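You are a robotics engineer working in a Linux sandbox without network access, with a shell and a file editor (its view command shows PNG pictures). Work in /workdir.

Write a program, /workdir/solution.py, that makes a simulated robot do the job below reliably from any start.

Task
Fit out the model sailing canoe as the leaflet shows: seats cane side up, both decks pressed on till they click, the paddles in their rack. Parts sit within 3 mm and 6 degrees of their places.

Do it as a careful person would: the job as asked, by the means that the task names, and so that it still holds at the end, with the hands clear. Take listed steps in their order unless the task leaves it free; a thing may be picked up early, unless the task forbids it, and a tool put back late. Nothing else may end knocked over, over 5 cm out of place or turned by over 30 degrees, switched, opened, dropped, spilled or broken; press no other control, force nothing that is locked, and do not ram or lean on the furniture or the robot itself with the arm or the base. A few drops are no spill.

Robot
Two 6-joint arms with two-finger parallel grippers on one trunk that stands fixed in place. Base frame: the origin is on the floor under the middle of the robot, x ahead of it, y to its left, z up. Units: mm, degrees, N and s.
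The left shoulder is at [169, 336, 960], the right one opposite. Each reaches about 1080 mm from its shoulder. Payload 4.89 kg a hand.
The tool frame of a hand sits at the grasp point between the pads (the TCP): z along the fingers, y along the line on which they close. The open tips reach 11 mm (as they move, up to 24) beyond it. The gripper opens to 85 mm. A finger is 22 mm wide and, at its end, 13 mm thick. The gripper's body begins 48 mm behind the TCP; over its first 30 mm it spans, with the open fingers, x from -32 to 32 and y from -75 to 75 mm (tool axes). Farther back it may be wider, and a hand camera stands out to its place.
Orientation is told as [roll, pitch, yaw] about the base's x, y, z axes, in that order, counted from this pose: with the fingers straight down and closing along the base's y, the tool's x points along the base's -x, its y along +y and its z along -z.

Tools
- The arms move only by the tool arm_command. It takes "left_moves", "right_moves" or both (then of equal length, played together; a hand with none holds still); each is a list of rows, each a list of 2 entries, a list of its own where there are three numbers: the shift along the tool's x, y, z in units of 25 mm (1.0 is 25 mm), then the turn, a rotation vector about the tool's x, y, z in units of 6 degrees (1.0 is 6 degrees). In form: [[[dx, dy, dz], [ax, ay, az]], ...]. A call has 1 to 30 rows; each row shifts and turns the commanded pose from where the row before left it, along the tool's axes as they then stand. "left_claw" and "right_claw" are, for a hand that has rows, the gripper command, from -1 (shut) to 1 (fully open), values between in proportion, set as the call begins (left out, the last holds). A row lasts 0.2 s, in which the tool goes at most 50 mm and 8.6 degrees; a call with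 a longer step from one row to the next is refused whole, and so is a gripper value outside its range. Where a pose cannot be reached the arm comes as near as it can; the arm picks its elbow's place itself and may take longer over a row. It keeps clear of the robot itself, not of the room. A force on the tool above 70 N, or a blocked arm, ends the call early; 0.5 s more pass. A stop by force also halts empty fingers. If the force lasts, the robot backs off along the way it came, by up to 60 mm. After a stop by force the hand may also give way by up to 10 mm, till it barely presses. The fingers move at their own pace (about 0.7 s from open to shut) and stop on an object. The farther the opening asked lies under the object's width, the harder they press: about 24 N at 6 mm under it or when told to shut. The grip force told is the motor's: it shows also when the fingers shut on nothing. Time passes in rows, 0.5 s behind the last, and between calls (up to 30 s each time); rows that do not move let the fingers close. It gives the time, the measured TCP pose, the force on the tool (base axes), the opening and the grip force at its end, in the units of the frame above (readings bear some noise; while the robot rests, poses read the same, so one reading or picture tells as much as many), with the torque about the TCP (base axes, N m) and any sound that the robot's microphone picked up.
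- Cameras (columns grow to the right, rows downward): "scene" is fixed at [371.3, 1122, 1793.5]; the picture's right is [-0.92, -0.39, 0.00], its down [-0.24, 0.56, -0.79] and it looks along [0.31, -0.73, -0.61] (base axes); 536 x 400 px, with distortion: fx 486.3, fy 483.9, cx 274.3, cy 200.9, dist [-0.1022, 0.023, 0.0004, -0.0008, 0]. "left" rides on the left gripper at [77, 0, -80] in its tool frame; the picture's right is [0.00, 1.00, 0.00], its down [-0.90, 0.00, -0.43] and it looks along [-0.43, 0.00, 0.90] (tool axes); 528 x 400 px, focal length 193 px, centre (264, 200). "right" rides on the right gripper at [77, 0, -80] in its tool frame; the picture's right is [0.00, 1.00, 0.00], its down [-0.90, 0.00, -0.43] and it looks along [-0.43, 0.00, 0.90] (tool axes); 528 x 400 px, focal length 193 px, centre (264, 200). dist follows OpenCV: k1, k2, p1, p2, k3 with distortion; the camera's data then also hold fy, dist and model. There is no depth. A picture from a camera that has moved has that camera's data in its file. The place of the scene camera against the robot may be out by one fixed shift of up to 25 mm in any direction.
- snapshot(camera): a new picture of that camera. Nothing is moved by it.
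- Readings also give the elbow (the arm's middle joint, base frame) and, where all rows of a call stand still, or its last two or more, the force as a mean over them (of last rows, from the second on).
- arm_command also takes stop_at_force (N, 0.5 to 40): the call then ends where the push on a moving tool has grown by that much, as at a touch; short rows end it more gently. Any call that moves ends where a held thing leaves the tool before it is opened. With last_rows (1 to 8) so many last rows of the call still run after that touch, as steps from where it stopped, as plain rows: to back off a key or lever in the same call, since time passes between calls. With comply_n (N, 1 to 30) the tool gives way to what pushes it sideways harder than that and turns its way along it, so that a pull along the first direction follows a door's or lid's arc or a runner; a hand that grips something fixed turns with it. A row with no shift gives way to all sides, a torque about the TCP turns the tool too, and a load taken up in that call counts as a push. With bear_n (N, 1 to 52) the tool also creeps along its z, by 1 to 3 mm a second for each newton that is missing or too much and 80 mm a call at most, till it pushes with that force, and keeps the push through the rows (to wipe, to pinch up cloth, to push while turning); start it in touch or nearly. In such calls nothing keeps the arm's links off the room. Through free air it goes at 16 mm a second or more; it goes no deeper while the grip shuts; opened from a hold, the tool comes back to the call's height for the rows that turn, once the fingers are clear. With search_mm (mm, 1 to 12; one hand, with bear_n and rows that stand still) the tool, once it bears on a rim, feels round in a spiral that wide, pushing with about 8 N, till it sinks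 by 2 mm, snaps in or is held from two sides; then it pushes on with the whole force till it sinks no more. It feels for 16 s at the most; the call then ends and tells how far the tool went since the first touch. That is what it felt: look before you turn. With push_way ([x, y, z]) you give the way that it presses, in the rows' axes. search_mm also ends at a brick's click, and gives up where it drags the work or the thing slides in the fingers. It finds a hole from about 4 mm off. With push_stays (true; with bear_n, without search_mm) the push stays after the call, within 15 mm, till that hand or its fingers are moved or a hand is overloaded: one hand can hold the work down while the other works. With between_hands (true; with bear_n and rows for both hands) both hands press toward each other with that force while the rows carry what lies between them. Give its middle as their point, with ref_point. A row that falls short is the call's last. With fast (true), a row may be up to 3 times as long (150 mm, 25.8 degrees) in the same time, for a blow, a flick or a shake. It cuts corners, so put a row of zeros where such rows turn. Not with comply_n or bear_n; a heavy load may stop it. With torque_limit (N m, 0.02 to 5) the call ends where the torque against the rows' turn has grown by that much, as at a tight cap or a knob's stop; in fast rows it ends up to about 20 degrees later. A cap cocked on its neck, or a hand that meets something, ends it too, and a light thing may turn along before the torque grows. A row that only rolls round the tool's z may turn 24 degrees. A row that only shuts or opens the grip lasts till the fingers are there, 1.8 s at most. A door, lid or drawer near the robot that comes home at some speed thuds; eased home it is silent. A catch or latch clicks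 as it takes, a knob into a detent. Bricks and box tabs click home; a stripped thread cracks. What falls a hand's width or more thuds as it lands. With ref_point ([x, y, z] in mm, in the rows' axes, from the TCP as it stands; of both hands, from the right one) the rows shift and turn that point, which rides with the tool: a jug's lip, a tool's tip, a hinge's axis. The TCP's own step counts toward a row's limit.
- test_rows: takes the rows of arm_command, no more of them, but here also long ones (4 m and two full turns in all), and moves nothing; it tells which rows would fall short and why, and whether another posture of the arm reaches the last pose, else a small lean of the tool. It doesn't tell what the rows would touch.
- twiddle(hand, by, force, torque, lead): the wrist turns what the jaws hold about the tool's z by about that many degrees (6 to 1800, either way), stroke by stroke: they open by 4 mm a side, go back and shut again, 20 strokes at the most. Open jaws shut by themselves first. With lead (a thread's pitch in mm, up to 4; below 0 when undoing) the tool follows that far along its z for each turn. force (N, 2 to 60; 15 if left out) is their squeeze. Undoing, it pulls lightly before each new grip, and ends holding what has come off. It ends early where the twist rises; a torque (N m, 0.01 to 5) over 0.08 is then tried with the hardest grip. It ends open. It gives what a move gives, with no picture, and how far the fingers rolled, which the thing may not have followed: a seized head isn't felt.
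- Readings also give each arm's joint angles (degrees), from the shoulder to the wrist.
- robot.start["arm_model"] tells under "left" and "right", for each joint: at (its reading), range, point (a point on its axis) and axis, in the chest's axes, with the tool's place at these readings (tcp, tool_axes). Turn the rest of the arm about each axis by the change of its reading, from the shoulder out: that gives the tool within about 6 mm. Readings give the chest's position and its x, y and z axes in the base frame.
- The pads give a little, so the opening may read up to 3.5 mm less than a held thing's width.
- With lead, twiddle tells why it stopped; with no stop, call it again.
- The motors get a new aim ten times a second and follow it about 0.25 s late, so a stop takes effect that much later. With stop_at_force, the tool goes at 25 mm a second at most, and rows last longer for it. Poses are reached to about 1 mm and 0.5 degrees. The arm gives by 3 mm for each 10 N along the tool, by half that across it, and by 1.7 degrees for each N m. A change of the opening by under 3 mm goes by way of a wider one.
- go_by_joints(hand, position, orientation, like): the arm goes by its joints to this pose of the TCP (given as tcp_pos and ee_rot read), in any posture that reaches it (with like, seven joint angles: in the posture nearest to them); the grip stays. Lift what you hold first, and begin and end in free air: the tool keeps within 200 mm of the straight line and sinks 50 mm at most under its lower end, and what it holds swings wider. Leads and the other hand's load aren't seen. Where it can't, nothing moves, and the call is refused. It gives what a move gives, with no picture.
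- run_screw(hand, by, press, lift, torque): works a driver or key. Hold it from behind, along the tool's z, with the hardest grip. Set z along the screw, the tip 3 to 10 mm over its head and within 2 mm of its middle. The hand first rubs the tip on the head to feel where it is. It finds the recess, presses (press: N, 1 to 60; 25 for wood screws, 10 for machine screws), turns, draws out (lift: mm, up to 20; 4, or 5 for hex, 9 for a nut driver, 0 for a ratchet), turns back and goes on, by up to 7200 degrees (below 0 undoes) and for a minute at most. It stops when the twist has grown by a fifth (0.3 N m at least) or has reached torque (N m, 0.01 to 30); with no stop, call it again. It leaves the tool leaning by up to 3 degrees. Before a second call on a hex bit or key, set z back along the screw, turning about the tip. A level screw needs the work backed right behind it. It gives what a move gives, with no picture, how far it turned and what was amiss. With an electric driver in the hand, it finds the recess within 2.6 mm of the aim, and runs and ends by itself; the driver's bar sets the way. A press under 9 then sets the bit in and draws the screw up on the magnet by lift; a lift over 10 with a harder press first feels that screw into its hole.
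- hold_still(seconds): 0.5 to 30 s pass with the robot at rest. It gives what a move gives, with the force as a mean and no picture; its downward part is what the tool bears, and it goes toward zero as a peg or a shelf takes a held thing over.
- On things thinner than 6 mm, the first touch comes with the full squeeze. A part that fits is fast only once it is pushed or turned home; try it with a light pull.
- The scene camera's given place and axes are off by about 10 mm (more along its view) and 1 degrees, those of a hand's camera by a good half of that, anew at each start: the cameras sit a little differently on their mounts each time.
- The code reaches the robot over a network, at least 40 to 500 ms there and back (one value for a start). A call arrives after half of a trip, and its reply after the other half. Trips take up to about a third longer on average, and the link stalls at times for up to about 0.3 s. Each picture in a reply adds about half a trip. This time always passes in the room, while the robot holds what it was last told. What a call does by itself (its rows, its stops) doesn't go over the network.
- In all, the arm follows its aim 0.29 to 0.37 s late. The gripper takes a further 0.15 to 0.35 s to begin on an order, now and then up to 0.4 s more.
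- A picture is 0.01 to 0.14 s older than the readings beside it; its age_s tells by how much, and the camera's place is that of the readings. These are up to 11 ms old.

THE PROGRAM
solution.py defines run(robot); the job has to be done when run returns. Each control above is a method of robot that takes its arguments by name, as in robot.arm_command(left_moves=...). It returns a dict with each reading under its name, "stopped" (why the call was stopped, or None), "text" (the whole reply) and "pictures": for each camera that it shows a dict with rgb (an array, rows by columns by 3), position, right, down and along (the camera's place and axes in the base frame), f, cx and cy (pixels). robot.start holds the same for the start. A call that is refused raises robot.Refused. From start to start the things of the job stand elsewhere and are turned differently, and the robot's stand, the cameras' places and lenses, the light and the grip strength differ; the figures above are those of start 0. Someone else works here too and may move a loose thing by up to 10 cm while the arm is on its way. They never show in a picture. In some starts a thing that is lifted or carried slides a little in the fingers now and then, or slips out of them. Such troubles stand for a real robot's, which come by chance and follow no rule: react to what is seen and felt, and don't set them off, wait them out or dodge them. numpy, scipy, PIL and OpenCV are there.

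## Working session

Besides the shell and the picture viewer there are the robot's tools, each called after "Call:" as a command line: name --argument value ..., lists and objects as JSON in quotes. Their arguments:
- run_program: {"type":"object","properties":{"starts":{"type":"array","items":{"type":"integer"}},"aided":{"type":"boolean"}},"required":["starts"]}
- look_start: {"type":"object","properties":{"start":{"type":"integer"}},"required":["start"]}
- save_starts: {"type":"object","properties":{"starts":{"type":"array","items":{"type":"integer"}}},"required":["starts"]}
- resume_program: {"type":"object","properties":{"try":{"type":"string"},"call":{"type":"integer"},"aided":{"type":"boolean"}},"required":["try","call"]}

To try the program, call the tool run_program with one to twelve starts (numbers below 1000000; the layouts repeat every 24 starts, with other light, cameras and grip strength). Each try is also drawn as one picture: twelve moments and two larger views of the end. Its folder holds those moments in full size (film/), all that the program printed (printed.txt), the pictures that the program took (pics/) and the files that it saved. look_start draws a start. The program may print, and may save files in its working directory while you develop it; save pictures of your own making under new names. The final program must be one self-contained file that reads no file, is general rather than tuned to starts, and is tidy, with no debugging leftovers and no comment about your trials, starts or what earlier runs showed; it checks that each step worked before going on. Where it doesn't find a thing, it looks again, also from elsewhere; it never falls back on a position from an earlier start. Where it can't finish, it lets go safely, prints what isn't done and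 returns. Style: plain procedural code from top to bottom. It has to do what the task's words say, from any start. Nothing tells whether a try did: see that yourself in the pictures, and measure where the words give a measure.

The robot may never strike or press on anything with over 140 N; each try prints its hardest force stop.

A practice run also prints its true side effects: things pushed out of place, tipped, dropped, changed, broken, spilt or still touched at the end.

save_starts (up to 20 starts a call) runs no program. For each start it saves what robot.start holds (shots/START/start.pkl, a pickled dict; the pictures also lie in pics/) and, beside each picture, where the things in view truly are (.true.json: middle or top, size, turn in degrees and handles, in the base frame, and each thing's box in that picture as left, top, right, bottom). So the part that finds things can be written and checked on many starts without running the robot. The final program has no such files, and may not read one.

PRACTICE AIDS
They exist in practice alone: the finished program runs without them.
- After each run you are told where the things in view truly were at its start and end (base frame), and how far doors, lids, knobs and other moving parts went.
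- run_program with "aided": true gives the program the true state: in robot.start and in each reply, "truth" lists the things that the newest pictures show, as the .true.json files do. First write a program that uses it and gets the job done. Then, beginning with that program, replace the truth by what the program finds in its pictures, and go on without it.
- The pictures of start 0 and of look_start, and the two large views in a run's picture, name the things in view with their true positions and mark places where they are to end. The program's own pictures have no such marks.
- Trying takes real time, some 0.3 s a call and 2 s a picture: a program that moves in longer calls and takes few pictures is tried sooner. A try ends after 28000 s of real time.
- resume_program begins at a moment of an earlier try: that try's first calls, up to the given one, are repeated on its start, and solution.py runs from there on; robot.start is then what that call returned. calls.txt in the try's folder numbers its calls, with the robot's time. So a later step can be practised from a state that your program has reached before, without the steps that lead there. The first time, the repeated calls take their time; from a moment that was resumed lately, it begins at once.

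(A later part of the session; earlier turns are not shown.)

```bash
cd /workdir && ls && ls src dev runs | head -120 && wc -l src/*.py solution.py && cat build.sh && cat dev/x_drop.py
```

```text
__pycache__
build.sh
dev
old
pics
runs
shots
show_truth.py
solution.py
src
start0
tab.py
dev:
E4.pkl
ba.py
c1.py
c2.py
c3.py
c4.py
c5.py
c6.py
cal.pkl
collector.py
d_survey_old.py
ed.py
f1.py
f2.py
f3.py
f4.py
f5.py
f6.py
g1.py
h1.py
h2.py
h3.py
h4.py
k1.py
k2.py
k3.py
k4.py
k5.py
k6.py
k7.py
k8.py
k9.py
lg.sh
lib.py
mont.py
motion.py
ortho.py
ov.py
p1.py
p2.py
p2prof.py
p3.py
p4.py
p5.py
p6.py
poses.pkl
proto.py
proto2.py
s1.py
s10.py
s11.py
s12.py
s2.py
s3.py
s4.py
s5.py
s6.py
s7.py
s8.py
s9.py
t.py
t1.py
t2.py
t3.py
t4.py
t5.py
t6.py
t7.py
top.py
v1.py
v2.py
v3.py
wrap.py
x_drop.py
x_settle.py

runs:
002_start1
004_start4
005_start4
006_start4
007_start4
008_start4
009_start4
010_start4
011_start4
012_start4
013_start0
013_start1
013_start10
013_start11
013_start2
013_start3
013_start4
013_start5
013_start6
013_start7
013_start8
013_start9
014_start12
014_start13
014_start14
014_start15
014_start16
014_start17
014_start18
014_start19
014_start20
014_start21
014_start22
014_start23
015_start4
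016_start4
016_start5
017_start4
017_start5
018_start4
018_start5
019_start25
   205 src/a_geometry.py
   161 src/b_models.py
   330 src/c_vision.py
   266 src/d_arms.py
   354 src/e_finding.py
   191 src/f_planning.py
   377 src/g_job.py
  1993 solution.py
  3877 total
#!/bin/sh
cd /workdir
cat src/[a-y]_*.py > solution.py
[ "$1" = dev ] && cat dev/wrap.py >> solution.py
[ -n "$2" ] && cat "$2" >> solution.py
python3 -m py_compile solution.py && wc -l solution.py


# ================= practice only: lets parts fall on the way, to exercise the recovery
_H = {"armed": None, "done": set(), "truth": {}, "P": 0.6}
class _Proxy:
    def __init__(s, r): s._r = r
    def __getattr__(s, k): return getattr(s._r, k)
    def snapshot(s, **k):
        r = s._r.snapshot(**k)
        ts = r.get("truth") or []
        for n in {t["name"] for t in ts}: _H["truth"][n] = [(t["centre"], t["yaw"], t["tilt"]) for t in ts if t["name"] == n]
        return r
_D["truth"] = lambda n: _H["truth"].get({"yoke": "carrying yoke"}.get(n, "paddle" if "paddle" in n else n))
_run0, _insert0, _follow0 = run, insert, follow
def run(robot):
    _H["R"] = np.random.default_rng(int(robot.start["pictures"]["scene"]["rgb"].sum()) % 100000)
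    _run0(_Proxy(robot))
    _log("END", _H["truth"])
def insert(world, goal):
    n = world["held"]["name"]
    if n not in _H["done"] and _H["R"].random() < _H["P"]: _H["armed"] = n
    _H["done"].add(n)
    return _insert0(world, goal)
def follow(world, hand, poses, gap=None, **options):
    h = world["held"]
    if not (h and h["hand"] == hand and _H["armed"] == h["name"] and len(poses) > 6): return _follow0(world, hand, poses, gap, **options)
    _H["armed"], R = None, _H["R"]
    k = int(np.clip(R.uniform(0.25, 1.05) * len(poses), 1, len(poses)))
    if not _follow0(world, hand, poses[:k]): return False
    tool = world["commanded"][hand]; t = tool @ shift(z=20) @ turn("y", R.normal() * 14) @ shift(z=-20)
    if np.isfinite(strain(world, hand, t[None])[0]) and hand_room(t, h["width"], obstacles(world, [h["name"]]), load_of(world, hand)) > 6: glide(world, hand, t)
    _log("** HARNESS drops", h["name"], "at", moved(tool_of(world, hand) @ h["pose"], world["shapes"][h["name"]]["middle"]), "hull", world["poses"]["hull"][:2, 3])
    command(world, hand, [STILL] * 5, min(h["width"] + 5, 85))
    glide(world, hand, shift(z=25) @ world["commanded"][hand])
    command(world, hand, [STILL] * 5, 0)
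    return False
def _loc(w, r, b, n):
    if n in w["fallen"]: _log("** located", n, bool(r), n in w["poses"] and (moved(w["poses"][n], w["shapes"][n]["middle"]), w["poses"][n][2, :3].round(2).tolist()), "truth", _D["truth"](n))
_wrap("locate", _loc)
```

```bash
cd /workdir && cat src/e_finding.py
```

```text
# ---------------------------------------------------------------- finding things

CAMERA = shift(77, 0, -80) @ turn("y", -25.5) @ turn("z", 90)
LEVEL = np.array([6, 6, 0.5, 0.3, 0.3, 6])
ANY_WAY = np.array([4, 4, 4, 9, 9, 7])
UPRIGHT = np.array([1.5, 1.5, 1, 3, 3, 4])
HULL_SPREAD = np.array([10, 10, 1, 0.02, 0.02, 3])
SLID_ON_TABLE = np.array([3, 3, 0.03, 0.005, 0.005, 0.5])
KIT_SPREAD = 520.0


def look(world, hand):
    """A new picture from a hand's camera, with all that is needed to measure in it."""
    picture = world["robot"].snapshot(camera=hand)["pictures"][hand]
    told = shift(*picture["position"])
    told[:3, :3] = Rotation.from_matrix(np.c_[picture["right"], picture["down"], picture["along"]]).as_matrix()
    view = {"hand": hand, "rgb": np.float32(picture["rgb"]), "told": told, "tool": tool_of(world, hand),
            "gap": gap_of(world, hand), "f": picture["f"], "centre": np.array([picture["cx"], picture["cy"]]) - 0.5}
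    view["paints"], view["free"] = paint_maps(view["rgb"]), clear_of_hand(view, world["mount"][hand])
    if world["held"]:
        world["poses"][world["held"]["name"]] = tool_of(world, world["held"]["hand"]) @ world["held"]["pose"]
    return view


def overview(world, yaw=0):
    """Pictures of the whole table from above."""
    views = [look(world, hand) for hand, side in SIDES.items() for x, y in ((730, 420), (880, 420), (880, 140), (730, 140))
             if travel(world, hand, poses_of([x, y * side, 1030, 0, -12, yaw * side])[0])]
    return views or [look(world, hand) for hand in SIDES]


def cheapest(options, further_cost):
    """Of options (cost, choice), the choice whose cost is least with its further cost added, and that cost."""
    best, least = None, np.inf
    for cost, choice in sorted(options, key=lambda option: option[0]):
        if cost >= least:
            break
        cost += further_cost(choice)
        if cost < least:
            best, least = choice, cost
    return best, least


def viewpoint(world, name, views):
    """A hand and a pose for it from which a thing is well seen, from another side than in the views."""
    shape, scene = world["shapes"][name], obstacles(world)
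    middle, points = moved(world["poses"][name], shape["middle"]), moved(world["poses"][name], shape["few faces"][::5, :3])
    earlier = [unit(middle - camera_of(world, view)[:3, 3]) for view in views]
    options = []
    for hand, side in SIDES.items():
        away = unit(middle[:2] - (60, 420 * side))
        yaw, lean, farther = np.array(list(itertools.product(range(0, 360, 30), (0, 16, 32), (1, 1.3, 1.7)))).T
        poses = poses_of(np.c_[np.zeros((len(yaw), 3)), lean * away[1], -lean * away[0], yaw])
        rays = poses[:, :3, :3] @ unit(np.array([-0.35, 0, 1]))
        poses[:, :3, 3] = middle - rays * farther[:, None] * (125 + 0.8 * shape["radius"]) - poses[:, :3, :3] @ CAMERA[:3, 3]
        tool = tool_of(world, hand)
        costs = (strain(world, hand, poses) / 2 + 2 * (farther - 1) + 8 * (rays[:, 2] + 0.85) ** 2
                 + np.linalg.norm(poses[:, :3, 3] - tool[:3, 3], axis=1) / 1000 + (1 - poses[:, :3, 0] @ tool[:3, 0]) / 8
                 + sum(12 * np.maximum(rays @ ray - 0.75, 0) for ray in earlier))
        roomy = open_room(world, hand, poses, gap_of(world, hand), scene) > SAFE_ROOM
        options += [(cost, (hand, pose)) for cost, pose in zip(costs[roomy], poses[roomy])]

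    def hindrance(choice):
        hand, pose = choice
        if hand_room(pose, gap_of(world, hand), scene, room=SAFE_ROOM) < SAFE_ROOM - 1:
            return np.inf
        eye = (pose @ CAMERA)[:3, 3]
        return 4 * np.any([hidden_by(world["shapes"][other], place, eye, points)
                           for other, place in world["poses"].items() if other != name], axis=0).mean()

    return cheapest(options, hindrance)[0]


def close_views(world, name, count=2):
    views = []
    for _ in range(count):
        choice = viewpoint(world, name, views)
        if choice and travel(world, *choice):
            views.append(look(world, choice[0]))
    return views


def spread_of(world, name):
    if name in PLANKS or name in world["fallen"]:
        return ANY_WAY
    return UPRIGHT if name in IN_BLOCK else 2 * LEVEL if name == "leaflet" else LEVEL


def stances_of(world, name):
    """Ways in which a thing may lie over the table, before it is turned about the upright."""
    if name in IN_BLOCK:
        return np.array([shift(z=3) @ turn("x", angle) for angle in (-90, 90)])
    return np.array([shift(z=z) for z in ((4, 4, 4, 12, 20) if name in PLANKS else (0,))])


def convincing(found, least=0.95):
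    return merit(found) > least and min(found[1:]) > 0.2


def beyond_doubt(name, found):
    """The flat parts look so much alike that only a very good fit rules out a piece of another one."""
    return convincing(found, 1.3 if name in PLANKS + DECKS else 0.95)


def evidence_for(world, name, views):
    """Colour evidence in which the things that this one may lie on or stand in count as its background."""
    behind = ["rest", "block"] if name in PLACES else []
    if name in world["fallen"]:
        behind += ["hull", *world["fitted"]]
    elif name in PLACES and over_hull(world, name):
        behind = ["hull", *world["fitted"]]
    return [colour_evidence(world, name, view, behind) for view in views]


def over_hull(world, name):
    poses = world["poses"]
    return name in poses and (np.abs(moved(inverse(poses["hull"]), poses[name][:3, 3])[:2] - (20, 0)) < (75, 200)).all()


def find_near(world, name, pose, views):
    """Searches the views for a thing close to a pose. It is taken to have stayed there, and a plank to lie level,
    unless another pose fits the pictures clearly better."""
    evidence, spread, shape = evidence_for(world, name, views), spread_of(world, name), world["shapes"][name]
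    length = np.eye(3)[2 if name in IN_BLOCK and name in world["fallen"] else 0] * shape["radius"]
    found = refined(world, name, pose, views, evidence, spread / 2)
    for _ in range(3):
        seeds = np.array([*scattered(world, np.tile(pose, (60, 1, 1)), spread), *(pose @ turn("z", angle) for angle in range(0, 360, 12)),
                          *(pose @ shift(*share * length) for share in np.linspace(-0.5, 0.5, 21))])
        other = search(world, name, seeds, views, evidence, spread, keep=(5, 3))
        if merit(other) < merit(found) + (0.15 if name in IN_BLOCK else 0.04):
            break
        found, pose = other, other[0]
    if spread is ANY_WAY:
        seeds = np.array([shift(z=z) @ levelled(found[0], shape["middle"]) for z in (-3, 0, 3)])
        level = search(world, name, seeds, views, evidence, [2, 2, 3, 0.2, 0.2, 3], keep=(1, 1))
        if merit(level) > merit(found) - (0.2 if name == "yoke" else 0.06):
            found = level
    return found


def find(world, name, views):
    """Searches the views for a thing anywhere on the stretch of table where the kit is laid out."""
    evidence = evidence_for(world, name, views)
    seeds = seeds_on_paint(world, name, stances_of(world, name), views, evidence)
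    if name in world["fallen"]:
        seeds = np.vstack([seeds[np.linalg.norm(seeds[:, :2, 3] - world["fallen"][name][:2, 3], axis=1) < 300],
                           seeds_in_space(world, name, views, evidence)])
    elif name == "leaflet":
        seeds = seeds[seeds[:, 0, 0] > 0.6]
    elif name != "hull":
        seeds = seeds[np.abs(seeds[:, 1, 3] - world["poses"]["hull"][1, 3]) < KIT_SPREAD]
    return find_near(world, name, search(world, name, seeds, views, evidence, spread_of(world, name))[0], views)


def find_tall_parts(world, views):
    """The tall parts stand in the block; they also tell which way round it is."""
    names = [name for name in IN_BLOCK if name not in world["poses"] and name not in world["fallen"]]
    evidence = evidence_for(world, "block", views)
    blocks = [world["poses"]["block"] @ turn("z", angle) for angle in (0, 180)]
    scores = np.array([colour_scores(world, name, blocks @ IN_BLOCK[name], views, evidence) for name in names]).reshape(-1, 2)
    way = scores.sum(0).argmax()
    world["poses"]["block"] = blocks[way]
    world["poses"].update({name: blocks[way] @ IN_BLOCK[name] for name, score in zip(names, scores[:, way]) if score > 0})


def socket_darkness(world, name, views):
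    """How much darker the middle of a deck's knob is than its rim, as a logarithm."""
    ring = moved(world["poses"][name], prism(np.vstack([circle(0, 0, 1.0, 8), circle(0, 0, 5.0, 8)]), [24]))
    ratios = []
    for view in views:
        if in_sight(world, view, ring, [name]).all():
            light = sample(view["rgb"], project(world, view, ring)[0]).sum(1)
            ratios.append(np.log(np.median(light[8:]) / (light[:8].mean() + 1)))
    return float(np.mean(ratios)) if ratios else 0.0


def tell_decks_apart(world, views):
    """The stern deck is the one with a socket in its knob. Returns whether the two had been mixed up."""
    poses = world["poses"]
    mixed = (all(name in poses and name in loose_things(world) for name in DECKS)
             and socket_darkness(world, "bow deck", views) > socket_darkness(world, "stern deck", views) + 0.25)
    if mixed:
        poses["bow deck"], poses["stern deck"] = poses["stern deck"], poses["bow deck"]
    return mixed


def cane_shown(world, name, pose, views):
    """1 if the top of a seat at that pose is speckled like cane, -1 if it is plain, 0 if no view shows it."""
    spots, values = moved(pose, box(range(-18, 19), range(-6, 7), [4])), []
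    for view in views:
        seen = in_sight(world, view, spots, [name])
        if seen.mean() > 0.4 and unit(camera_of(world, view)[:3, 3] - pose[:3, 3]) @ pose[:3, 2] > 0.45:
            light = np.log(view["rgb"].sum(2) + 10)
            values.append(np.median(np.abs(sample(light - cv2.GaussianBlur(light, (0, 0), 2), project(world, view, spots[seen])[0]))))
    return np.sign(max(values) - 0.022) if values else 0


def right_side_up(world, name, pose, views):
    """A plank fits the pictures as well when it is turned over: a seat's top is its cane side, another's the upper one."""
    return max((pose, pose @ turn("x", 180)), key=lambda side: side[2, 2] / 4 + (name in SEATS and cane_shown(world, name, side, views)))


def loose_things(world):
    return [name for name in world["shapes"] if name not in ("hull", *world["fitted"], world["held"] and world["held"]["name"])]


def find_things(world, views):
    """Keeps the loose things that the views clearly show where they were, and searches for all others."""
    poses, doubtful = world["poses"], {}
    for name in set(world["fallen"]) & set(loose_things(world)):
        poses.pop(name, None)
    at_hull = {name: poses[name] for name in loose_things(world) if over_hull(world, name)}
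    for name in [name for name in loose_things(world) if name in poses]:
        found = find_near(world, name, poses[name], views)
        if beyond_doubt(name, found):
            poses[name] = found[0]
        else:
            doubtful[name] = [found]
            del poses[name]
    for name in ["leaflet", "rest", "block", *PLANKS[:3], *DECKS, *PLANKS[3:]]:
        if name not in poses and name not in world["fallen"]:
            found = max([*doubtful.get(name, []), find(world, name, views)], key=merit)
            if convincing(found) or name not in PLACES and found[2] > 0.25:
                poses[name] = found[0]
        if name == "block" and name in poses:
            find_tall_parts(world, views)
    # What is in the hull is hard to make out from afar; a close look will tell.
    poses.update({name: pose for name, pose in at_hull.items() if name not in poses})
    if "rest" in poses:
        poses["rest"] = find_near(world, "rest", poses["rest"], views)[0]
    tell_decks_apart(world, views)


def find_fallen(world, name, views):
    """Searches for a part that has left the fingers, in the views and in closer ones of where that happened."""
    world["poses"][name] = world["fallen"][name]
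    views = close_views(world, name, 3) + views
    del world["poses"][name]
    found = find(world, name, views)
    if convincing(found, 0.8):
        world["poses"][name] = found[0]


def calibrate(world, hull, views):
    """Learns, by close looks at the hull from all sides, how the cameras really sit. Returns whether that worked."""
    hull = world["poses"]["hull"] = fit_edges(world, "hull", hull, views, HULL_SPREAD, reaches=(12, 9, 6, 4, 3), calibrate=True)[0]
    close = [look(world, hand) for hand, side in reversed(SIDES.items())
             for y, z, lean, yaw in ((120, 150, 0, 80), (100, 165, -25, 0), (130, 165, -20, -85), (110, 150, 0, -175))
             if travel(world, hand, poses_of([hull[0, 3] - 15, hull[1, 3] + y * side, world["table"] + z, 0, lean, yaw * side])[0])]
    # Pictures from one side can't tell a shift of the hull from one of the cameras; those from the other sides can.
    steps = box(range(-24, 25, 2), range(-24, 25, 2), [0])
    on_mount = {view["hand"]: steps @ camera_of(world, view)[:3, :3] for view in views}
    scores = np.zeros(len(steps))
    for view, evidence in zip(close, evidence_for(world, "hull", close)):
        poses = np.tile(hull, (len(steps), 1, 1))
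        poses[:, :3, 3] += steps - on_mount[view["hand"]] @ camera_of(world, view)[:3, :3].T
        scores += colour_scores(world, "hull", poses, [view], [evidence])
    for hand in on_mount:
        world["mount"][hand] = world["mount"][hand] @ shift(*on_mount[hand][scores.argmax()])
    hull, met = fit_edges(world, "hull", shift(*steps[scores.argmax()]) @ hull, views + close, HULL_SPREAD, calibrate=True)
    if met < 0.65:
        world["poses"], world["mount"] = {}, {hand: np.eye(4) for hand in SIDES}
        return False
    world["poses"]["hull"], world["table"] = hull, hull[2, 3]
    return True


def move_hull(world, hull):
    """Notes a new pose of the hull, and takes along what is fitted in it."""
    poses = world["poses"]
    poses.update({name: hull @ inverse(poses["hull"]) @ poses[name] for name in world["fitted"]}, hull=hull)


def find_hull(world, views):
    """Finds the hull, unless it still is where it was. Returns whether it is found."""
    poses, bare = world["poses"], {**world, "poses": {}}
    if "hull" in poses and fit_edges(world, "hull", poses["hull"], views, HULL_SPREAD / 100, reaches=(2,))[1] > 0.7:
        return True
    hull, met, colour = find(bare, "hull", views)
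    if met < 0.25 or colour < 0.2:
        return False
    hull = shift(*hull[:2, 3], world["table"]) @ turn("z", heading(hull))
    if "hull" not in poses:
        return calibrate(world, hull, views)
    move_hull(world, fit_edges(bare, "hull", hull, views, SLID_ON_TABLE)[0])
    return True


def survey(world):
    """Looks over the table, if need be from other sides too, till the hull and every part are found."""
    for yaw in (0, 40, -40):
        views = overview(world, yaw)
        if find_hull(world, views):
            find_things(world, views)
            for name in [name for name in world["fallen"] if name not in world["poses"]]:
                find_fallen(world, name, views)
            if all(name in world["poses"] for name in PLACES):
                break


def goals_of(world, name):
    return [world["poses"]["hull"] @ PLACES[name][0] @ turn("z", angle) for angle in ((0, 180) if name in PLANKS + PADDLES else (0,))]


def nearest_goal(world, name):
    return min(goals_of(world, name), key=lambda goal: apart(goal, world["poses"][name])[1])


def leaning(name, pose, angles):
    """What tips a tall part, which stands in its place at that pose, about the middle of its hole."""
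    hole = pose @ shift(z=PLACES[name][1] / 2)
    return hole @ spin([*angles, 0]) @ inverse(hole)


def in_place(world, name, pose):
    """Whether a part was felt to go home and, at that pose, sits in its place; tall parts may lean in their holes."""
    most_angle = 4.0 if name in PLANKS else 5.0
    steps = [difference(pose, goal) for goal in goals_of(world, name)] if name in world["put in"] else []
    return any(np.hypot(*step[:2]) < 2.5 and -3 < step[2] < 2.2 and np.linalg.norm(step[3:]) < most_angle for step in steps)


def find_seated(world, name, views):
    """Fits a part to the views in the few ways in which it can be off once it has been put in its place."""
    goal, evidence = nearest_goal(world, name), evidence_for(world, name, views)
    spread = [0.03, 1, 2, 0.05, 3, 1.5] if name in PLANKS else [0.1, 0.1, 1, 3, 3, 4]
    leans = ((0, 0), (0, 2.8), (0, -2.8), (2.8, 0), (-2.8, 0)) if name in IN_BLOCK else ((0, 0),)
    return max((refined(world, name, leaning(name, goal, angles) @ goal, views, evidence, spread, goal @ shift(z=PLACES[name][1] / 2))
                for angles in leans), key=merit)


def locate(world, name):
    """Looks closely at a part; if it isn't where it was, searches the table for it. Returns the pictures that show it."""
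    for attempt in range(3):
        if attempt or name not in world["poses"]:
            survey(world)
        if name not in world["poses"]:
            break
        fallen = name in world["fallen"]
        views = close_views(world, name, 2 + (attempt > 0 or fallen or name in PLANKS and name not in world["put in"]))
        if not views:
            continue
        found = find_seated(world, name, views) if name in world["put in"] else None
        if not (found and convincing(found, 0.8) and in_place(world, name, found[0])):
            found = find_near(world, name, world["poses"][name], views)
            if fallen and not convincing(found, 1.4):
                found = max(found, find(world, name, views), key=merit)
            if not (beyond_doubt(name, found) or (attempt or fallen) and convincing(found, 0.95 - 0.1 * fallen * attempt)):
                continue
        world["poses"][name] = right_side_up(world, name, found[0], views) if name in PLANKS else found[0]
        if not (name in DECKS and tell_decks_apart(world, views)):
            return views
    return []
```

```bash
cd /workdir && cat src/f_planning.py
```

```text
# ---------------------------------------------------------------- choosing grips

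HOVER = 32.0
PITCHES = (0, -12, 12, -24, 24, -36, 36, -48, 48)
MOST_COST = 30.0
# How far a part may be tipped as it is let go: so that it falls flat with its top up, or any other way.
RIGHTING, ANYHOW = (0, 30, 50, 70), (180, 135, 100)


def box_handles(up, middle, size, closings):
    """Handles on a box whose thickness is along z, from each face that looks up, closing along one of the given axes."""
    found, axes = [], np.eye(3)
    for top, closing, side in itertools.product(range(3), closings, (1, -1)):
        if top != closing and abs(up[top]) > 0.55 and size[closing] < 80:
            frame = frame_of(middle, side * axes[closing], np.sign(up[top]) * axes[top]) @ shift(z=size[top] / 2 - size[2])
            reach = min(size[3 - top - closing] / 2 - 9, 52)
            places = np.linspace(-reach, reach, 9) if reach > 10 else (-5, 0, 5)
            found.append((frame, size[closing], places, (-1.5, 1.3, 2.6, 4.0), 2 * (size[closing] > 30) + (top != 2)))
    return found


def stick_handles(up, along, width, cost):
    """Handles across something round that lies on its side, at a place along its z."""
    top = unit(up * (1, 1, 0))
    return [(frame_of((0, 0, along) - top * min(width / 2, 4), side * np.cross(top, (0, 0, 1)), top), width, (-3, 0, 3), (1.3,), cost)
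            for side in (-1, 1) if abs(up[2]) < 0.85]


def handles(world, name, up):
    """Where a part can be taken when up, in its own axes, is upward: frames that close along y with the hand toward z,
    each with the part's width, the places along x and heights that the finger tips may have, and what it costs to use it."""
    if name in PLANKS:
        return box_handles(up, (0, 0, 0), np.ptp(world["shapes"][name]["corners"], axis=0), (0, 1, 2))
    if name in DECKS:
        return ([(shift(z=10) @ turn("z", angle), 15.7, (0,), (0,), 0.3 * (angle % 90 > 0)) for angle in range(0, 360, 15)]
                + stick_handles(up, 21, 15.7, 1) + (box_handles(up, (2, 0, 4), (56, 44.6, 7.7), (0, 2)) if up[2] < 0.7 else []))
    if name in PADDLES:
        lying = box_handles(up * (1, 1, 0), (0, 0, 125.5), (18, 8, 8), (0, 1)) + stick_handles(up, 100, 6, 3) + stick_handles(up, 78, 6, 4)
        return lying + [(shift(z=117) @ turn("z", angle), width, (0,), (0, 4), cost)
                        for width, angles, cost in ((8, (0, 180), 0), (18, (90, 270), 2)) for angle in angles]
    width, top, others = (8, 171, (179, 45, 15)) if name == "mast" else (6, 62.5, (68, 27, 10))
    # A pole is best held with its cloth to the side, where the hand's camera sees it and it hides nothing.
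    return ([handle for cost, along in enumerate(others, 1) for handle in stick_handles(up, along, width, cost)]
            + [(shift(z=top) @ turn("z", angle), width, (0,), (0,), abs(np.cos(np.radians(angle)))) for angle in range(0, 360, 15)])


def grips_of(world, name, start, rolls):
    """All grips on a part that lies at start: the tool's poses in the part's frame, and rows of width, opening and cost."""
    poses, rows = [], []
    for frame, width, places, heights, cost in handles(world, name, start[2, :3]):
        for pitch, roll, play in itertools.product(PITCHES, rolls, (12, 6)):
            opening, tip = min(width + play, 85), finger_tip(width)
            tool = turn("x", roll) @ turn("y", pitch) @ FINGERS_DOWN
            anchor = moved(tool, (11 * np.clip(-pitch / 45, -1, 1), 0, tip))
            bottom = moved(tool, box((-11, 11), (-opening / 2 - 7, opening / 2 + 7), (tip, tip)))[:, 2].min()
            higher_tip = (opening / 2 + 7 + width / 2) * np.sin(np.radians(abs(roll)))
            for place, height in itertools.product(places, [height for height in heights if height + higher_tip < 6.5]):
                poses.append(frame @ shift(place - anchor[0], -anchor[1], height - bottom) @ tool)
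                rows.append((width, opening, cost + (pitch / 36) ** 2 + abs(roll) / 4 + abs(place) / 25
                             + max(height, 0) ** 2 / 8 + (play < 12) - 0.2 * (height < 0)))
    return np.array(poses), np.array(rows)


def crowding(pose, width, opening, scene):
    """What it costs that the hand comes near the obstacles, at a grip and on the way down to it."""
    room = 8.0
    for where, gap in ((pose, opening), (pose, width), (rising(pose, HOVER / 2), opening), (rising(pose, HOVER), opening)):
        room = hand_room(where, gap, scene, room=room)
        if room < 0.9:
            return np.inf
    return 4 / room - 0.5


def rising(poses, rise):
    """Tool poses moved upward, but so that the pads stay in their planes."""
    closing = poses[..., :3, 1]
    way = (0, 0, 1) - closing * closing[..., 2:]
    result = poses.copy()
    result[..., :3, 3] += rise * way / np.maximum(way[..., 2:], 0.1)
    return result


def choose_grip(world, name, start, goals, depth, rolls=(0,)):
    """The best way to take a part from start to one of the goals, where it sinks in by depth; None if there is none."""
    grips, rows = grips_of(world, name, start, rolls)
    coarse, points = obstacles(world, [name]), obstacles(world, [name], "cloud")[0].T
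    itself = obstacles_of(moved(start, world["shapes"][name]["cloud"]))
    picks, gaps, options = start @ grips, np.unique(rows[:, :2], axis=0), []

    @functools.lru_cache(maxsize=None)
    def scene_at(x, y):
        return obstacles_of(points[np.hypot(points[:, 0] - x, points[:, 1] - y) < 100 + 1.5 * (points[:, 2] - world["table"])])

    @functools.lru_cache(maxsize=None)
    def cost_at_start(index):
        width, opening, _ = rows[index]
        if hand_room(picks[index], opening, itself, room=1.0) < 0.9:
            return np.inf
        return crowding(picks[index], width, opening, scene_at(*start[:2, 3]))

    def further_cost(choice):
        hand, index, goal = choice
        width, opening, _ = rows[index]
        if cost_at_start(index) == np.inf:
            return np.inf
        poses = np.array([picks[index], goal @ grips[index]])
        if arm_room(world, hand, np.vstack([poses, rising(poses, HOVER)]), coarse).min() < 8:
            return np.inf
        return cost_at_start(index) + crowding(poses[1], width, min(width + 8, opening), scene_at(*goal[:2, 3]))

    def over_table(poses, indices):
        heights = np.zeros(len(poses))
        for width, opening in gaps:
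            same = (rows[indices, :2] == (width, opening)).all(1)
            heights[same] = np.minimum(lowest(poses[same], width), lowest(poses[same], opening))
        return heights - world["table"]

    tried = sum(3 * (np.linalg.norm(picks[:, :3, 3] - miss[:3, 3], axis=1) < 10) * (np.abs(picks[:, :3, 1] @ miss[:3, 1]) > 0.9)
                for miss in world["missed"])
    for hand in SIDES:
        taking = rows[:, 2] + tried + (strain(world, hand, picks) + strain(world, hand, rising(picks, HOVER))) / 2
        usable = np.flatnonzero(np.isfinite(taking) & (over_table(picks, slice(None)) > 0.7))
        for goal in goals if len(usable) else []:
            places = goal @ grips[usable]
            costs = (taking[usable] + (strain(world, hand, places) + strain(world, hand, shift(z=depth + 25) @ places)) / 2
                     + np.maximum(1 - over_table(places, usable), 0) / 3 + 5 * (1 - goal[2, 2]) * (name not in IN_BLOCK))
            options += [(cost, (hand, index, goal)) for cost, index in zip(costs, usable) if cost < MOST_COST]
    choice, cost = cheapest(options, further_cost)
    return choice and {"hand": choice[0], "grip": grips[choice[1]], "width": rows[choice[1], 0],
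                       "opening": rows[choice[1], 1], "goal": choice[2], "cost": cost}


def plan_fitting(world, name, start):
    """A way to take a part to its place. A pole that lies is first stood there with its cloth any way round."""
    goals = goals_of(world, name)
    if name in LEANS and start[2, 2] < 0.7:
        goals = [goals[0] @ turn("z", angle) for angle in range(0, 360, 30)]
    return choose_grip(world, name, start, goals, PLACES[name][1])


def free_spots(world, name):
    """Poses in which a part would lie on the table beside the hull with room all round, the handiest first."""
    shape, hull = world["shapes"][name], world["poses"]["hull"]
    stance = turn("x", np.copysign(90, world["poses"][name][2, 1]) * (name in IN_BLOCK)) @ shift(*-shape["middle"])
    x, y, yaw = np.array(list(itertools.product(range(0, 281, 20), range(-340, 341, 20), range(0, 360, 30)))).T
    spots = poses_of(np.c_[x, y, 0 * x, 0 * x, 0 * x, yaw]) @ FINGERS_DOWN
    spots[:, :3, 3] += (*hull[:2, 3], world["table"] - moved(stance, shape["corners"])[:, 2].min())
    outlines = thinned(moved(stance, shape["cloud"])[:, :2], 14) @ spots[:, :2, :2].transpose(0, 2, 1) + spots[:, None, :2, 3]
    rooms = cKDTree(obstacles(world, [name])[0][:2].T).query(outlines, distance_upper_bound=50)[0].min(1).clip(1, 50)
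    costs = np.where(rooms > 25, np.abs(x - 150) / 100 + np.abs(y) / 150 + 60 / rooms, np.inf)
    return [spot @ stance for spot in best_distinct(spots, -costs, 36, 70, 20)]


def tipped(world, name, spot, angles):
    """Poses over a spot in which a part is tipped by one of the angles and just touches the table."""
    shape, ways = world["shapes"][name], np.array([(1, 0, 0), (-1, 0, 0), (0, 1, 0), (0, -1, 0)])
    poses = [spot @ shift(*shape["middle"]) @ spin(way * angle) @ shift(*-shape["middle"])
             for angle in angles for way in ways[:4 if angle % 180 else 1]]
    return [shift(z=world["table"] - moved(pose, shape["corners"])[:, 2].min()) @ pose for pose in poses]


def plan_shifting(world, name):
    """A way to lay a part, if possible top up, on a free spot from which it can be fitted; None if there is none."""
    spots, start, askew = free_spots(world, name), world["poses"][name], (-4, 4, -8, 8)
    ways = [((0,), (0,)), ((0,), askew)] if name in IN_BLOCK or start[2, 2] > 0.8 else [(RIGHTING, (0,))]
    if name in world["fallen"] or start[2, 2] < 0.8:
        ways += [(RIGHTING + ANYHOW, (0,)), (RIGHTING + ANYHOW, askew)]
    for angles, rolls in ways:
        left = spots
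        while left:
            landings = [(spot, goal) for spot in left[:12] for goal in tipped(world, name, spot, angles)]
            plan = choose_grip(world, name, start, [goal for _, goal in landings], 0, rolls)
            chosen = plan and next(spot for spot, goal in landings if goal is plan["goal"])
            if plan and plan_fitting(world, name, chosen):
                return plan
            left = [spot for spot in left if spot is not chosen] if plan else left[12:]
    return None


def lying_on(world, name):
    """The loose part that lies on this one, or None."""
    corners = world["shapes"][name]["corners"]
    low, high = corners.min(0), corners.max(0)
    for other in PLANKS + DECKS:
        if {name, other} <= set(world["poses"]) and other not in (name, *world["fitted"]) and world["poses"][name][2, 2] > 0.7:
            points = moved(inverse(world["poses"][name]) @ world["poses"][other], world["shapes"][other]["cloud"])
            if ((points > (low[0] + 2, low[1] + 2, high[2])) & (points < high + (-2, -2, 8))).all(1).any():
                return other
    return None
```

```bash
cd /workdir && cat src/g_job.py
```

```text
# ---------------------------------------------------------------- watching the held part

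SLIGHTLY = np.array([1, 1, 0.4, 0.5, 0.5, 1.5])
JUST_TAKEN = np.array([1.0, 0.5, 0.5, 0.7, 1.0, 0.7])
CARRIED = np.array([0.3, 0.2, 0.2, 0.15, 0.25, 0.2])
SLIDING = np.array([1, 0, 1, 0, 0, 0])
ALONG_PADS = np.array([1, 0, 1, 0, 1, 0])


def still_held(world):
    """Whether the fingers still close on the part; if not, it counts as fallen and the hand rises clear of it."""
    held = world["held"]
    if held and gap_of(world, held["hand"]) < held["width"] - 2.5:
        tool, world["held"] = tool_of(world, held["hand"]), None
        world["fallen"][held["name"]] = tool @ held["pose"]
        world["poses"].pop(held["name"], None)
        go(world, held["hand"], shift(z=70) @ tool)
    return world["held"] is not None


def pads_of(view):
    """The frame between the pads: they close along its y, and its z points down as nearly as it can."""
    pads = view["tool"] @ shift(z=finger_tip(view["gap"]) - 5)
    return pads @ turn("y", np.degrees(np.arctan2(-pads[2, 0], -pads[2, 2])))


def rolling(world):
    """How much more freely the held part turns about the upright than a flat one would."""
    return np.eye(6)[5] * (world["held"]["name"] in (*DECKS, *LEANS))


def contours(view):
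    """For each pixel, the direction of the picture's edge there as a vector of twice the angle; short where it is faint."""
    logs = cv2.GaussianBlur(np.log(view["rgb"] + 12), (0, 0), 0.8)
    right, down = cv2.Sobel(logs, -1, 1, 0), cv2.Sobel(logs, -1, 0, 1)
    vectors = np.dstack([(right ** 2 - down ** 2).sum(2), (2 * right * down).sum(2)])
    return vectors / (np.linalg.norm(vectors, axis=2, keepdims=True) + 0.1)


def note_marks(world, view):
    """Notes the edges and the grain that the view shows on the held part, to tell later whether it has slid."""
    held, camera, vectors = world["held"], camera_of(world, view), contours(view)
    shape, pose = world["shapes"][held["name"]], view["tool"] @ held["pose"]
    mask, corners = np.zeros_like(view["free"]), project(world, view, moved(pose, shape["corners"]))[0]
    for solid in shape["solids"]:
        cv2.fillConvexPoly(mask, cv2.convexHull(corners[solid].round().astype(np.int32)), 1)
    spots = np.argwhere(mask * cv2.erode(view["free"], np.ones((3, 3))) * (np.linalg.norm(vectors, axis=2) > 0.3))[:, ::-1]
    spots = spots[::len(spots) // 500 + 1]
    cloud = moved(pose, shape["cloud"])
    pixels, local = project(world, view, cloud[~hidden_by(shape, pose, camera[:3, 3], cloud)])
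    depths = local[cKDTree(pixels).query(spots)[1], 2:]
    points = moved(camera, np.c_[(spots - view["centre"]) / view["f"] * depths, depths])
    seen = in_sight(world, view, points, [held["name"]])
    held["marks"] = moved(inverse(pose), points[seen]), sample(vectors, spots[seen]), inverse(camera) @ pose


def follow_marks(world, view):
    """The held part's pose in a later view, and the share of its marks that is met there.

    Between the pads it can only slide, which it mostly does downward, and swing; a round handle may also roll.
    """
    points, vectors, relative = world["held"]["marks"]
    pads, image = pads_of(view), contours(view)
    before, finds = camera_of(world, view) @ relative, []
    for ways, wariness in ((SLIDING, 0), (ALONG_PADS + 2 * rolling(world), 0.06)):
        best = before
        for scale, count in ((3, 1500), (2, 500), (1, 300), (0.5, 200), (0.25, 100), (0.12, 100)):
            poses = np.array([best, *scattered(world, np.tile(best, (count, 1, 1)), scale * ways, pads)])
            pixels = project(world, view, points @ poses[:, :3, :3].transpose(0, 2, 1) + poses[:, None, :3, 3])[0]
            met = (sample(image, pixels) * vectors).sum((1, 2)) / ((vectors ** 2).sum() + 2)
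            slides = poses @ inverse(before) @ pads - pads
            scores = met - np.linalg.norm(slides[:, :3, 3] * (0.02, 0.02, 0.004), axis=1) - 0.85 * np.linalg.norm(slides[:, :3, 0], axis=1)
            best = poses[scores.argmax()]
        finds.append((scores.max() - wariness, best, met[scores.argmax()]))
    return max(finds, key=lambda found: found[0])[1:]


def measure_grip(world, spread):
    """Looks how the held part sits in the fingers. Returns the picture, or None if the part can't be made out."""
    held = world["held"]
    view = look(world, held["hand"])
    pose, share = follow_marks(world, view)
    pose, met = fit_edges(world, held["name"], pose, [view], spread + rolling(world), pads_of(view), reaches=(4, 3, 2, 2))
    if share < 0.2 and met < 0.6:
        return None
    world["poses"][held["name"]], held["pose"] = pose, inverse(view["tool"]) @ pose
    note_marks(world, view)
    return view


# ---------------------------------------------------------------- moving parts

# Where a part is tried, from its aim, if it doesn't sink in: along the pads and across them.
FEELING_ROUND = [(0, 0)] + [(side * along, side * across) for along, across in
                            ((0.7, 0), (0, 0.6), (1.5, 0), (0.8, 0.8), (0.8, -0.8), (2.3, 0), (0, 1.4), (1.7, 0.9), (1.7, -0.9), (3.1, 0))
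                            for side in (1, -1)]
HEAVIEST_PART = 0.7


def let_go(world):
    """Opens the fingers a little and lifts them off the part."""
    held, world["held"] = world["held"], None
    tool = tool_of(world, held["hand"])
    pose = world["poses"][held["name"]] = tool @ held["pose"]
    if held["name"] in world["fallen"] or pose[2, 2] < 0.9:
        world["fallen"][held["name"]] = pose
    command(world, held["hand"], [STILL] * 4, held["opening"])
    glide(world, held["hand"], rising(tool, HOVER), 4)


def lower(world, target):
    """Lowers the held part till it touches or the tool is at the target, and lets go."""
    if still_held(world):
        glide(world, world["held"]["hand"], target, 2.5, stop_at_force=3)
    if still_held(world):
        let_go(world)


def set_down(world, goal):
    """Lays the held part at a pose on the table, or as near to it as the fingers allow. Returns whether the hand is free."""
    held = world["held"]
    target = goal @ inverse(held["pose"])
    target[2, 3] += max(0, world["table"] + 1 - lowest(target[None], held["width"], load_of(world, held["hand"]))[0])
    if (np.isfinite(strain(world, held["hand"], target[None])[0] + crowding(target, held["width"], held["opening"], obstacles(world, [held["name"]])))
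            and travel(world, held["hand"], rising(target, HOVER))):
        lower(world, target)
    return not still_held(world)


def put_aside(world):
    """Frees the hand, if it still holds a part: that goes to a free spot, or else back where it came from."""
    if still_held(world):
        name = world["held"]["name"]
        spots = free_spots(world, name)
        goals = [goal for angle in RIGHTING + ANYHOW for spot in spots for goal in tipped(world, name, spot, [angle])]
        any(set_down(world, goal) for goal in goals + [world["held"]["from"]])


def seems_moved(world, name, view):
    """Whether a last look at a part shows it to be no longer where it was; not so if it has been found there again."""
    pose, evidence = world["poses"][name], evidence_for(world, name, [view])
    if apart(pose, world["doubted"])[0] < 2:
        return False
    here = refined(world, name, pose, [view], evidence, SLIGHTLY)
    seeds = scattered(world, np.tile(pose, (400, 1, 1)), np.array([10, 10, 0, 0, 0, 6]))
    other = search(world, name, seeds, [view], evidence, np.array([2, 2, 0.1, 0.1, 0.1, 2]), keep=(4, 2))
    return merit(here) < 0.6 or merit(other) > merit(here) + 0.15 and apart(other[0], pose)[0] > 3


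def take(world, name, plan, views):
    """Grips a part as planned and lifts it. Returns whether it is well held."""
    hand = plan["hand"]
    if not travel(world, hand, rising(world["poses"][name] @ plan["grip"], HOVER), plan["opening"]):
        return False
    view = look(world, hand)
    if seems_moved(world, name, view):
        world["doubted"] = world["poses"][name]
        return False
    pose = world["poses"][name] = fit_edges(world, name, world["poses"][name], [*views, view], SLIGHTLY, reaches=(3, 2, 2))[0]
    target = pose @ plan["grip"]
    target[2, 3] += max(0, world["table"] + 1 - lowest(target[None], plan["width"])[0])
    glide(world, hand, rising(target, HOVER - 8))
    if glide(world, hand, target, 3, stop_at_force=4):
        if name in IN_BLOCK and lowest(target[None], plan["width"])[0] < world["table"] + 2.5:
            bear_down(world, hand, 2, target[2, 3] - 2)
        left_over = difference(inverse(tool_of(world, hand)) @ target, np.eye(4)) * ALONG_PADS
        command(world, hand, [STILL] * 4, 0)
        if abs(gap_of(world, hand) - plan["width"]) < 2.5:
            world["held"] = {"name": name, "hand": hand, "pose": nudged(np.eye(4), left_over) @ inverse(target) @ pose,
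                             "width": plan["width"], "opening": min(plan["width"] + 8, plan["opening"]), "from": pose, "clicked": False}
            return lift(world, target)
        command(world, hand, [STILL] * 4, plan["opening"])
    world["missed"].append(target)
    glide(world, hand, rising(target, HOVER))
    return False


def lift(world, grip):
    """Lifts the part that has just been gripped, or lets it be if it sticks or brings more along. Returns whether it is well held."""
    held = world["held"]
    hand, name, start = held["hand"], held["name"], held["from"]
    world["put in"].discard(name)
    note_marks(world, look(world, hand))
    if name in IN_BLOCK and start[2, 2] > 0.99:
        # A part that leans in its hole binds there.
        grip = levelled(start, (0, 0, 8)) @ inverse(start) @ grip
        glide(world, hand, grip, 1.5, stop_at_force=3)
    free = still_held(world) and glide(world, hand, rising(grip, max(HOVER, PLACES[name][1] + 8)), 4, stop_at_force=10)
    if not free or name in IN_BLOCK and weight_on(world, hand) > HEAVIEST_PART:
        lower(world, grip)
    return still_held(world) and measure_grip(world, JUST_TAKEN) is not None


def aim(world, place):
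    """Looks at the held part and at the hull. Returns the part's goal, or None if the part can't be made out."""
    view = measure_grip(world, CARRIED)
    if view is None:
        return None
    hull, met = fit_edges(world, "hull", world["poses"]["hull"], [view], [0.4, 0.4, 0.15, 0.03, 0.03, 0.1])
    if met < 0.55:
        return None
    if apart(hull, world["poses"]["hull"])[0] > 1.5:
        move_hull(world, hull)
    return hull @ place


def feel_length(world, goal):
    """A tall part that bears while its foot should still be over the rim of its place has slid down by that much."""
    if still_held(world) and world["held"]["name"] in IN_BLOCK:
        held, tool = world["held"], tool_of(world, world["held"]["hand"])
        slid = (tool @ held["pose"])[2, 3] - goal[2, 3] - PLACES[held["name"]][1]
        if 1.5 < slid < 12:
            held["pose"] = inverse(tool) @ shift(z=-slid) @ tool @ held["pose"]
            note_marks(world, look(world, held["hand"]))


def press_home(world, goal):
    """Lowers the held part till it bears, and presses a deck till it clicks. Returns whether it went home."""
    held = world["held"]
    hand, name, seat = held["hand"], held["name"], (goal @ inverse(held["pose"]))[2, 3]
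    bear_down(world, hand, 3, seat + 0.8)
    if not still_held(world):
        return False
    if name in DECKS:
        for force in (6, 14):
            if not held["clicked"] and tool_of(world, hand)[2, 3] < seat + 3:
                bear_down(world, hand, force, seat)
                bear_down(world, hand, 2, seat)
        return still_held(world) and held["clicked"]
    pose, share = follow_marks(world, look(world, hand))
    step = difference(pose, goal)
    if name in IN_BLOCK:
        feel_length(world, goal)
        return tool_of(world, hand)[2, 3] < seat + 6.5 and np.linalg.norm(step[3:5]) < 8
    return share > 0.2 and -2.5 < step[2] < 1.6 and np.linalg.norm(step[3:]) < 3


def hover(world, place, offset):
    """Brings the held part, by sight, to just over its place in the hull. Returns its goal, or None if that fails."""
    held = world["held"]
    depth, across = PLACES[held["name"]][1], tool_of(world, held["hand"])[:3, 1]
    for height in (depth + 4, depth + 2.5):
        goal = aim(world, place) if still_held(world) else None
        if goal is None:
            return None
        over = shift(*offset @ np.array([np.cross(across, (0, 0, 1)), across])[:, :2], height) @ goal @ inverse(held["pose"])
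        if not glide(world, held["hand"], over, stop_at_force=4):
            feel_length(world, goal)
            return None
    settle(world, held["hand"], over, held["pose"][:3, 3])
    return goal if still_held(world) else None


def insert(world, goal):
    """Carries the held part to its place and sets it in. Returns whether it went home."""
    held, mishaps = world["held"], 0
    hand, name, depth = held["hand"], held["name"], PLACES[held["name"]][1]
    place = inverse(world["poses"]["hull"]) @ goal
    for offset in FEELING_ROUND:
        above = shift(z=depth + 22) @ world["poses"]["hull"] @ place @ inverse(held["pose"])
        if not travel(world, hand, above):
            break
        goal = hover(world, place, offset)
        if goal is not None and press_home(world, goal):
            if name in LEANS:
                glide(world, hand, leaning(name, goal, (0, LEANS[name])) @ world["commanded"][hand], 1.5, stop_at_force=3)
            if not still_held(world):
                break
            world["put in"].add(name)
            world["fallen"].pop(name, None)
            let_go(world)
            return True
        if still_held(world):
            glide(world, hand, shift(z=max(above[2, 3] - tool_of(world, hand)[2, 3], 1)) @ world["commanded"][hand], 3, stop_at_force=10)
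        mishaps += goal is None
        if not still_held(world) or mishaps > 3:
            break
        if goal is None and mishaps == 2:
            survey(world)
    return False


# ---------------------------------------------------------------- the job

def move_part(world, name, views):
    """Takes a part to its place; if it can't be gripped well, it or what lies on it goes to a free spot. Returns whether that worked."""
    part = lying_on(world, name) or name
    if part == name:
        plan = plan_fitting(world, name, world["poses"][name])
        if plan:
            return take(world, name, plan, views) and insert(world, plan["goal"])
    else:
        views = locate(world, part)
        if lying_on(world, name) != part:
            return True
    plan = views and plan_shifting(world, part)
    return plan and take(world, part, plan, views) and set_down(world, plan["goal"])


def stand_upright(world, name):
    """A paddle that leans in its slot is pushed on till its foot is at the other wall, and then tipped back to rest on that one.

    Returns whether it had to be touched.
    """
    goal = nearest_goal(world, name)
    lean = np.degrees(world["poses"][name][:3, 2] @ goal[:3, 1])
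    plan = abs(lean) > 1.6 and plan_fitting(world, name, goal)
    if not (plan and plan["width"] < 10 and travel(world, plan["hand"], rising(goal @ plan["grip"], HOVER), plan["width"] + 24)):
        return False
    hand, target = plan["hand"], goal @ plan["grip"]
    if glide(world, hand, target, 3, stop_at_force=2):
        for push in (12 + 5.5, -12 - 1.5, 0):
            glide(world, hand, shift(*goal[:3, 1] * np.sign(lean) * push) @ target, 1, stop_at_force=1.5)
    glide(world, hand, rising(target, HOVER), 4)
    world["poses"][name] = goal
    return True


def fit_part(world, name):
    """Works on a part till it is seen to sit in its place. Returns whether it does."""
    touches = 0
    for _ in range(12):
        views = locate(world, name)
        if views and in_place(world, name, world["poses"][name]):
            if name in PADDLES and touches < 2 and stand_upright(world, name):
                touches += 1
                continue
            world["fitted"].append(name)
            return True
        if not views or HELD_IN_BY.get(name) in world["fitted"]:
            break
        if not move_part(world, name, views):
            put_aside(world)
            if world["held"]:
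                break
            survey(world)
    return False


def check_canoe(world):
    """Looks the canoe over; a part that no longer seems to be in its place doesn't count as fitted."""
    views = close_views(world, "hull") or overview(world)
    for name in list(world["fitted"]):
        pose, met, _ = find_seated(world, name, views)
        if met < 0.3 or not in_place(world, name, pose):
            world["fitted"].remove(name)


def withdraw(world):
    """Lets go of whatever is still held, on what lies below it, and takes both hands away."""
    put_aside(world)
    if world["held"]:
        tool = tool_of(world, world["held"]["hand"])
        lower(world, shift(z=world["table"] - lowest(tool[None], world["held"]["width"], load_of(world, world["held"]["hand"]))[0]) @ tool)
    for hand in SIDES:
        go(world, hand, parking(hand))


def run(robot):
    world = {"robot": robot, "reading": robot.start, "chest": np.array(robot.start["chest position"]), "table": TABLE_HEIGHT,
             "random": np.random.default_rng(0), "shapes": build_shapes(), "mount": {hand: np.eye(4) for hand in SIDES},
             "poses": {}, "held": None, "doubted": np.eye(4), "missed": [], "fallen": {}, "put in": set(), "fitted": []}
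    world["commanded"] = {hand: tool_of(world, hand) for hand in SIDES}
    try:
        survey(world)
        if "hull" in world["poses"] and all(fit_part(world, name) for name in PLACES):
            check_canoe(world)
            for name in [name for name in PLACES if name not in world["fitted"]]:
                if not world["held"]:
                    fit_part(world, name)
    except robot.Refused as refusal:
        print("A call was refused:", refusal)
    withdraw(world)
    missing = [name for name in PLACES if name not in world["fitted"]]
    print("Not fitted: " + ", ".join(missing) if missing else "The canoe is fitted out.")
```

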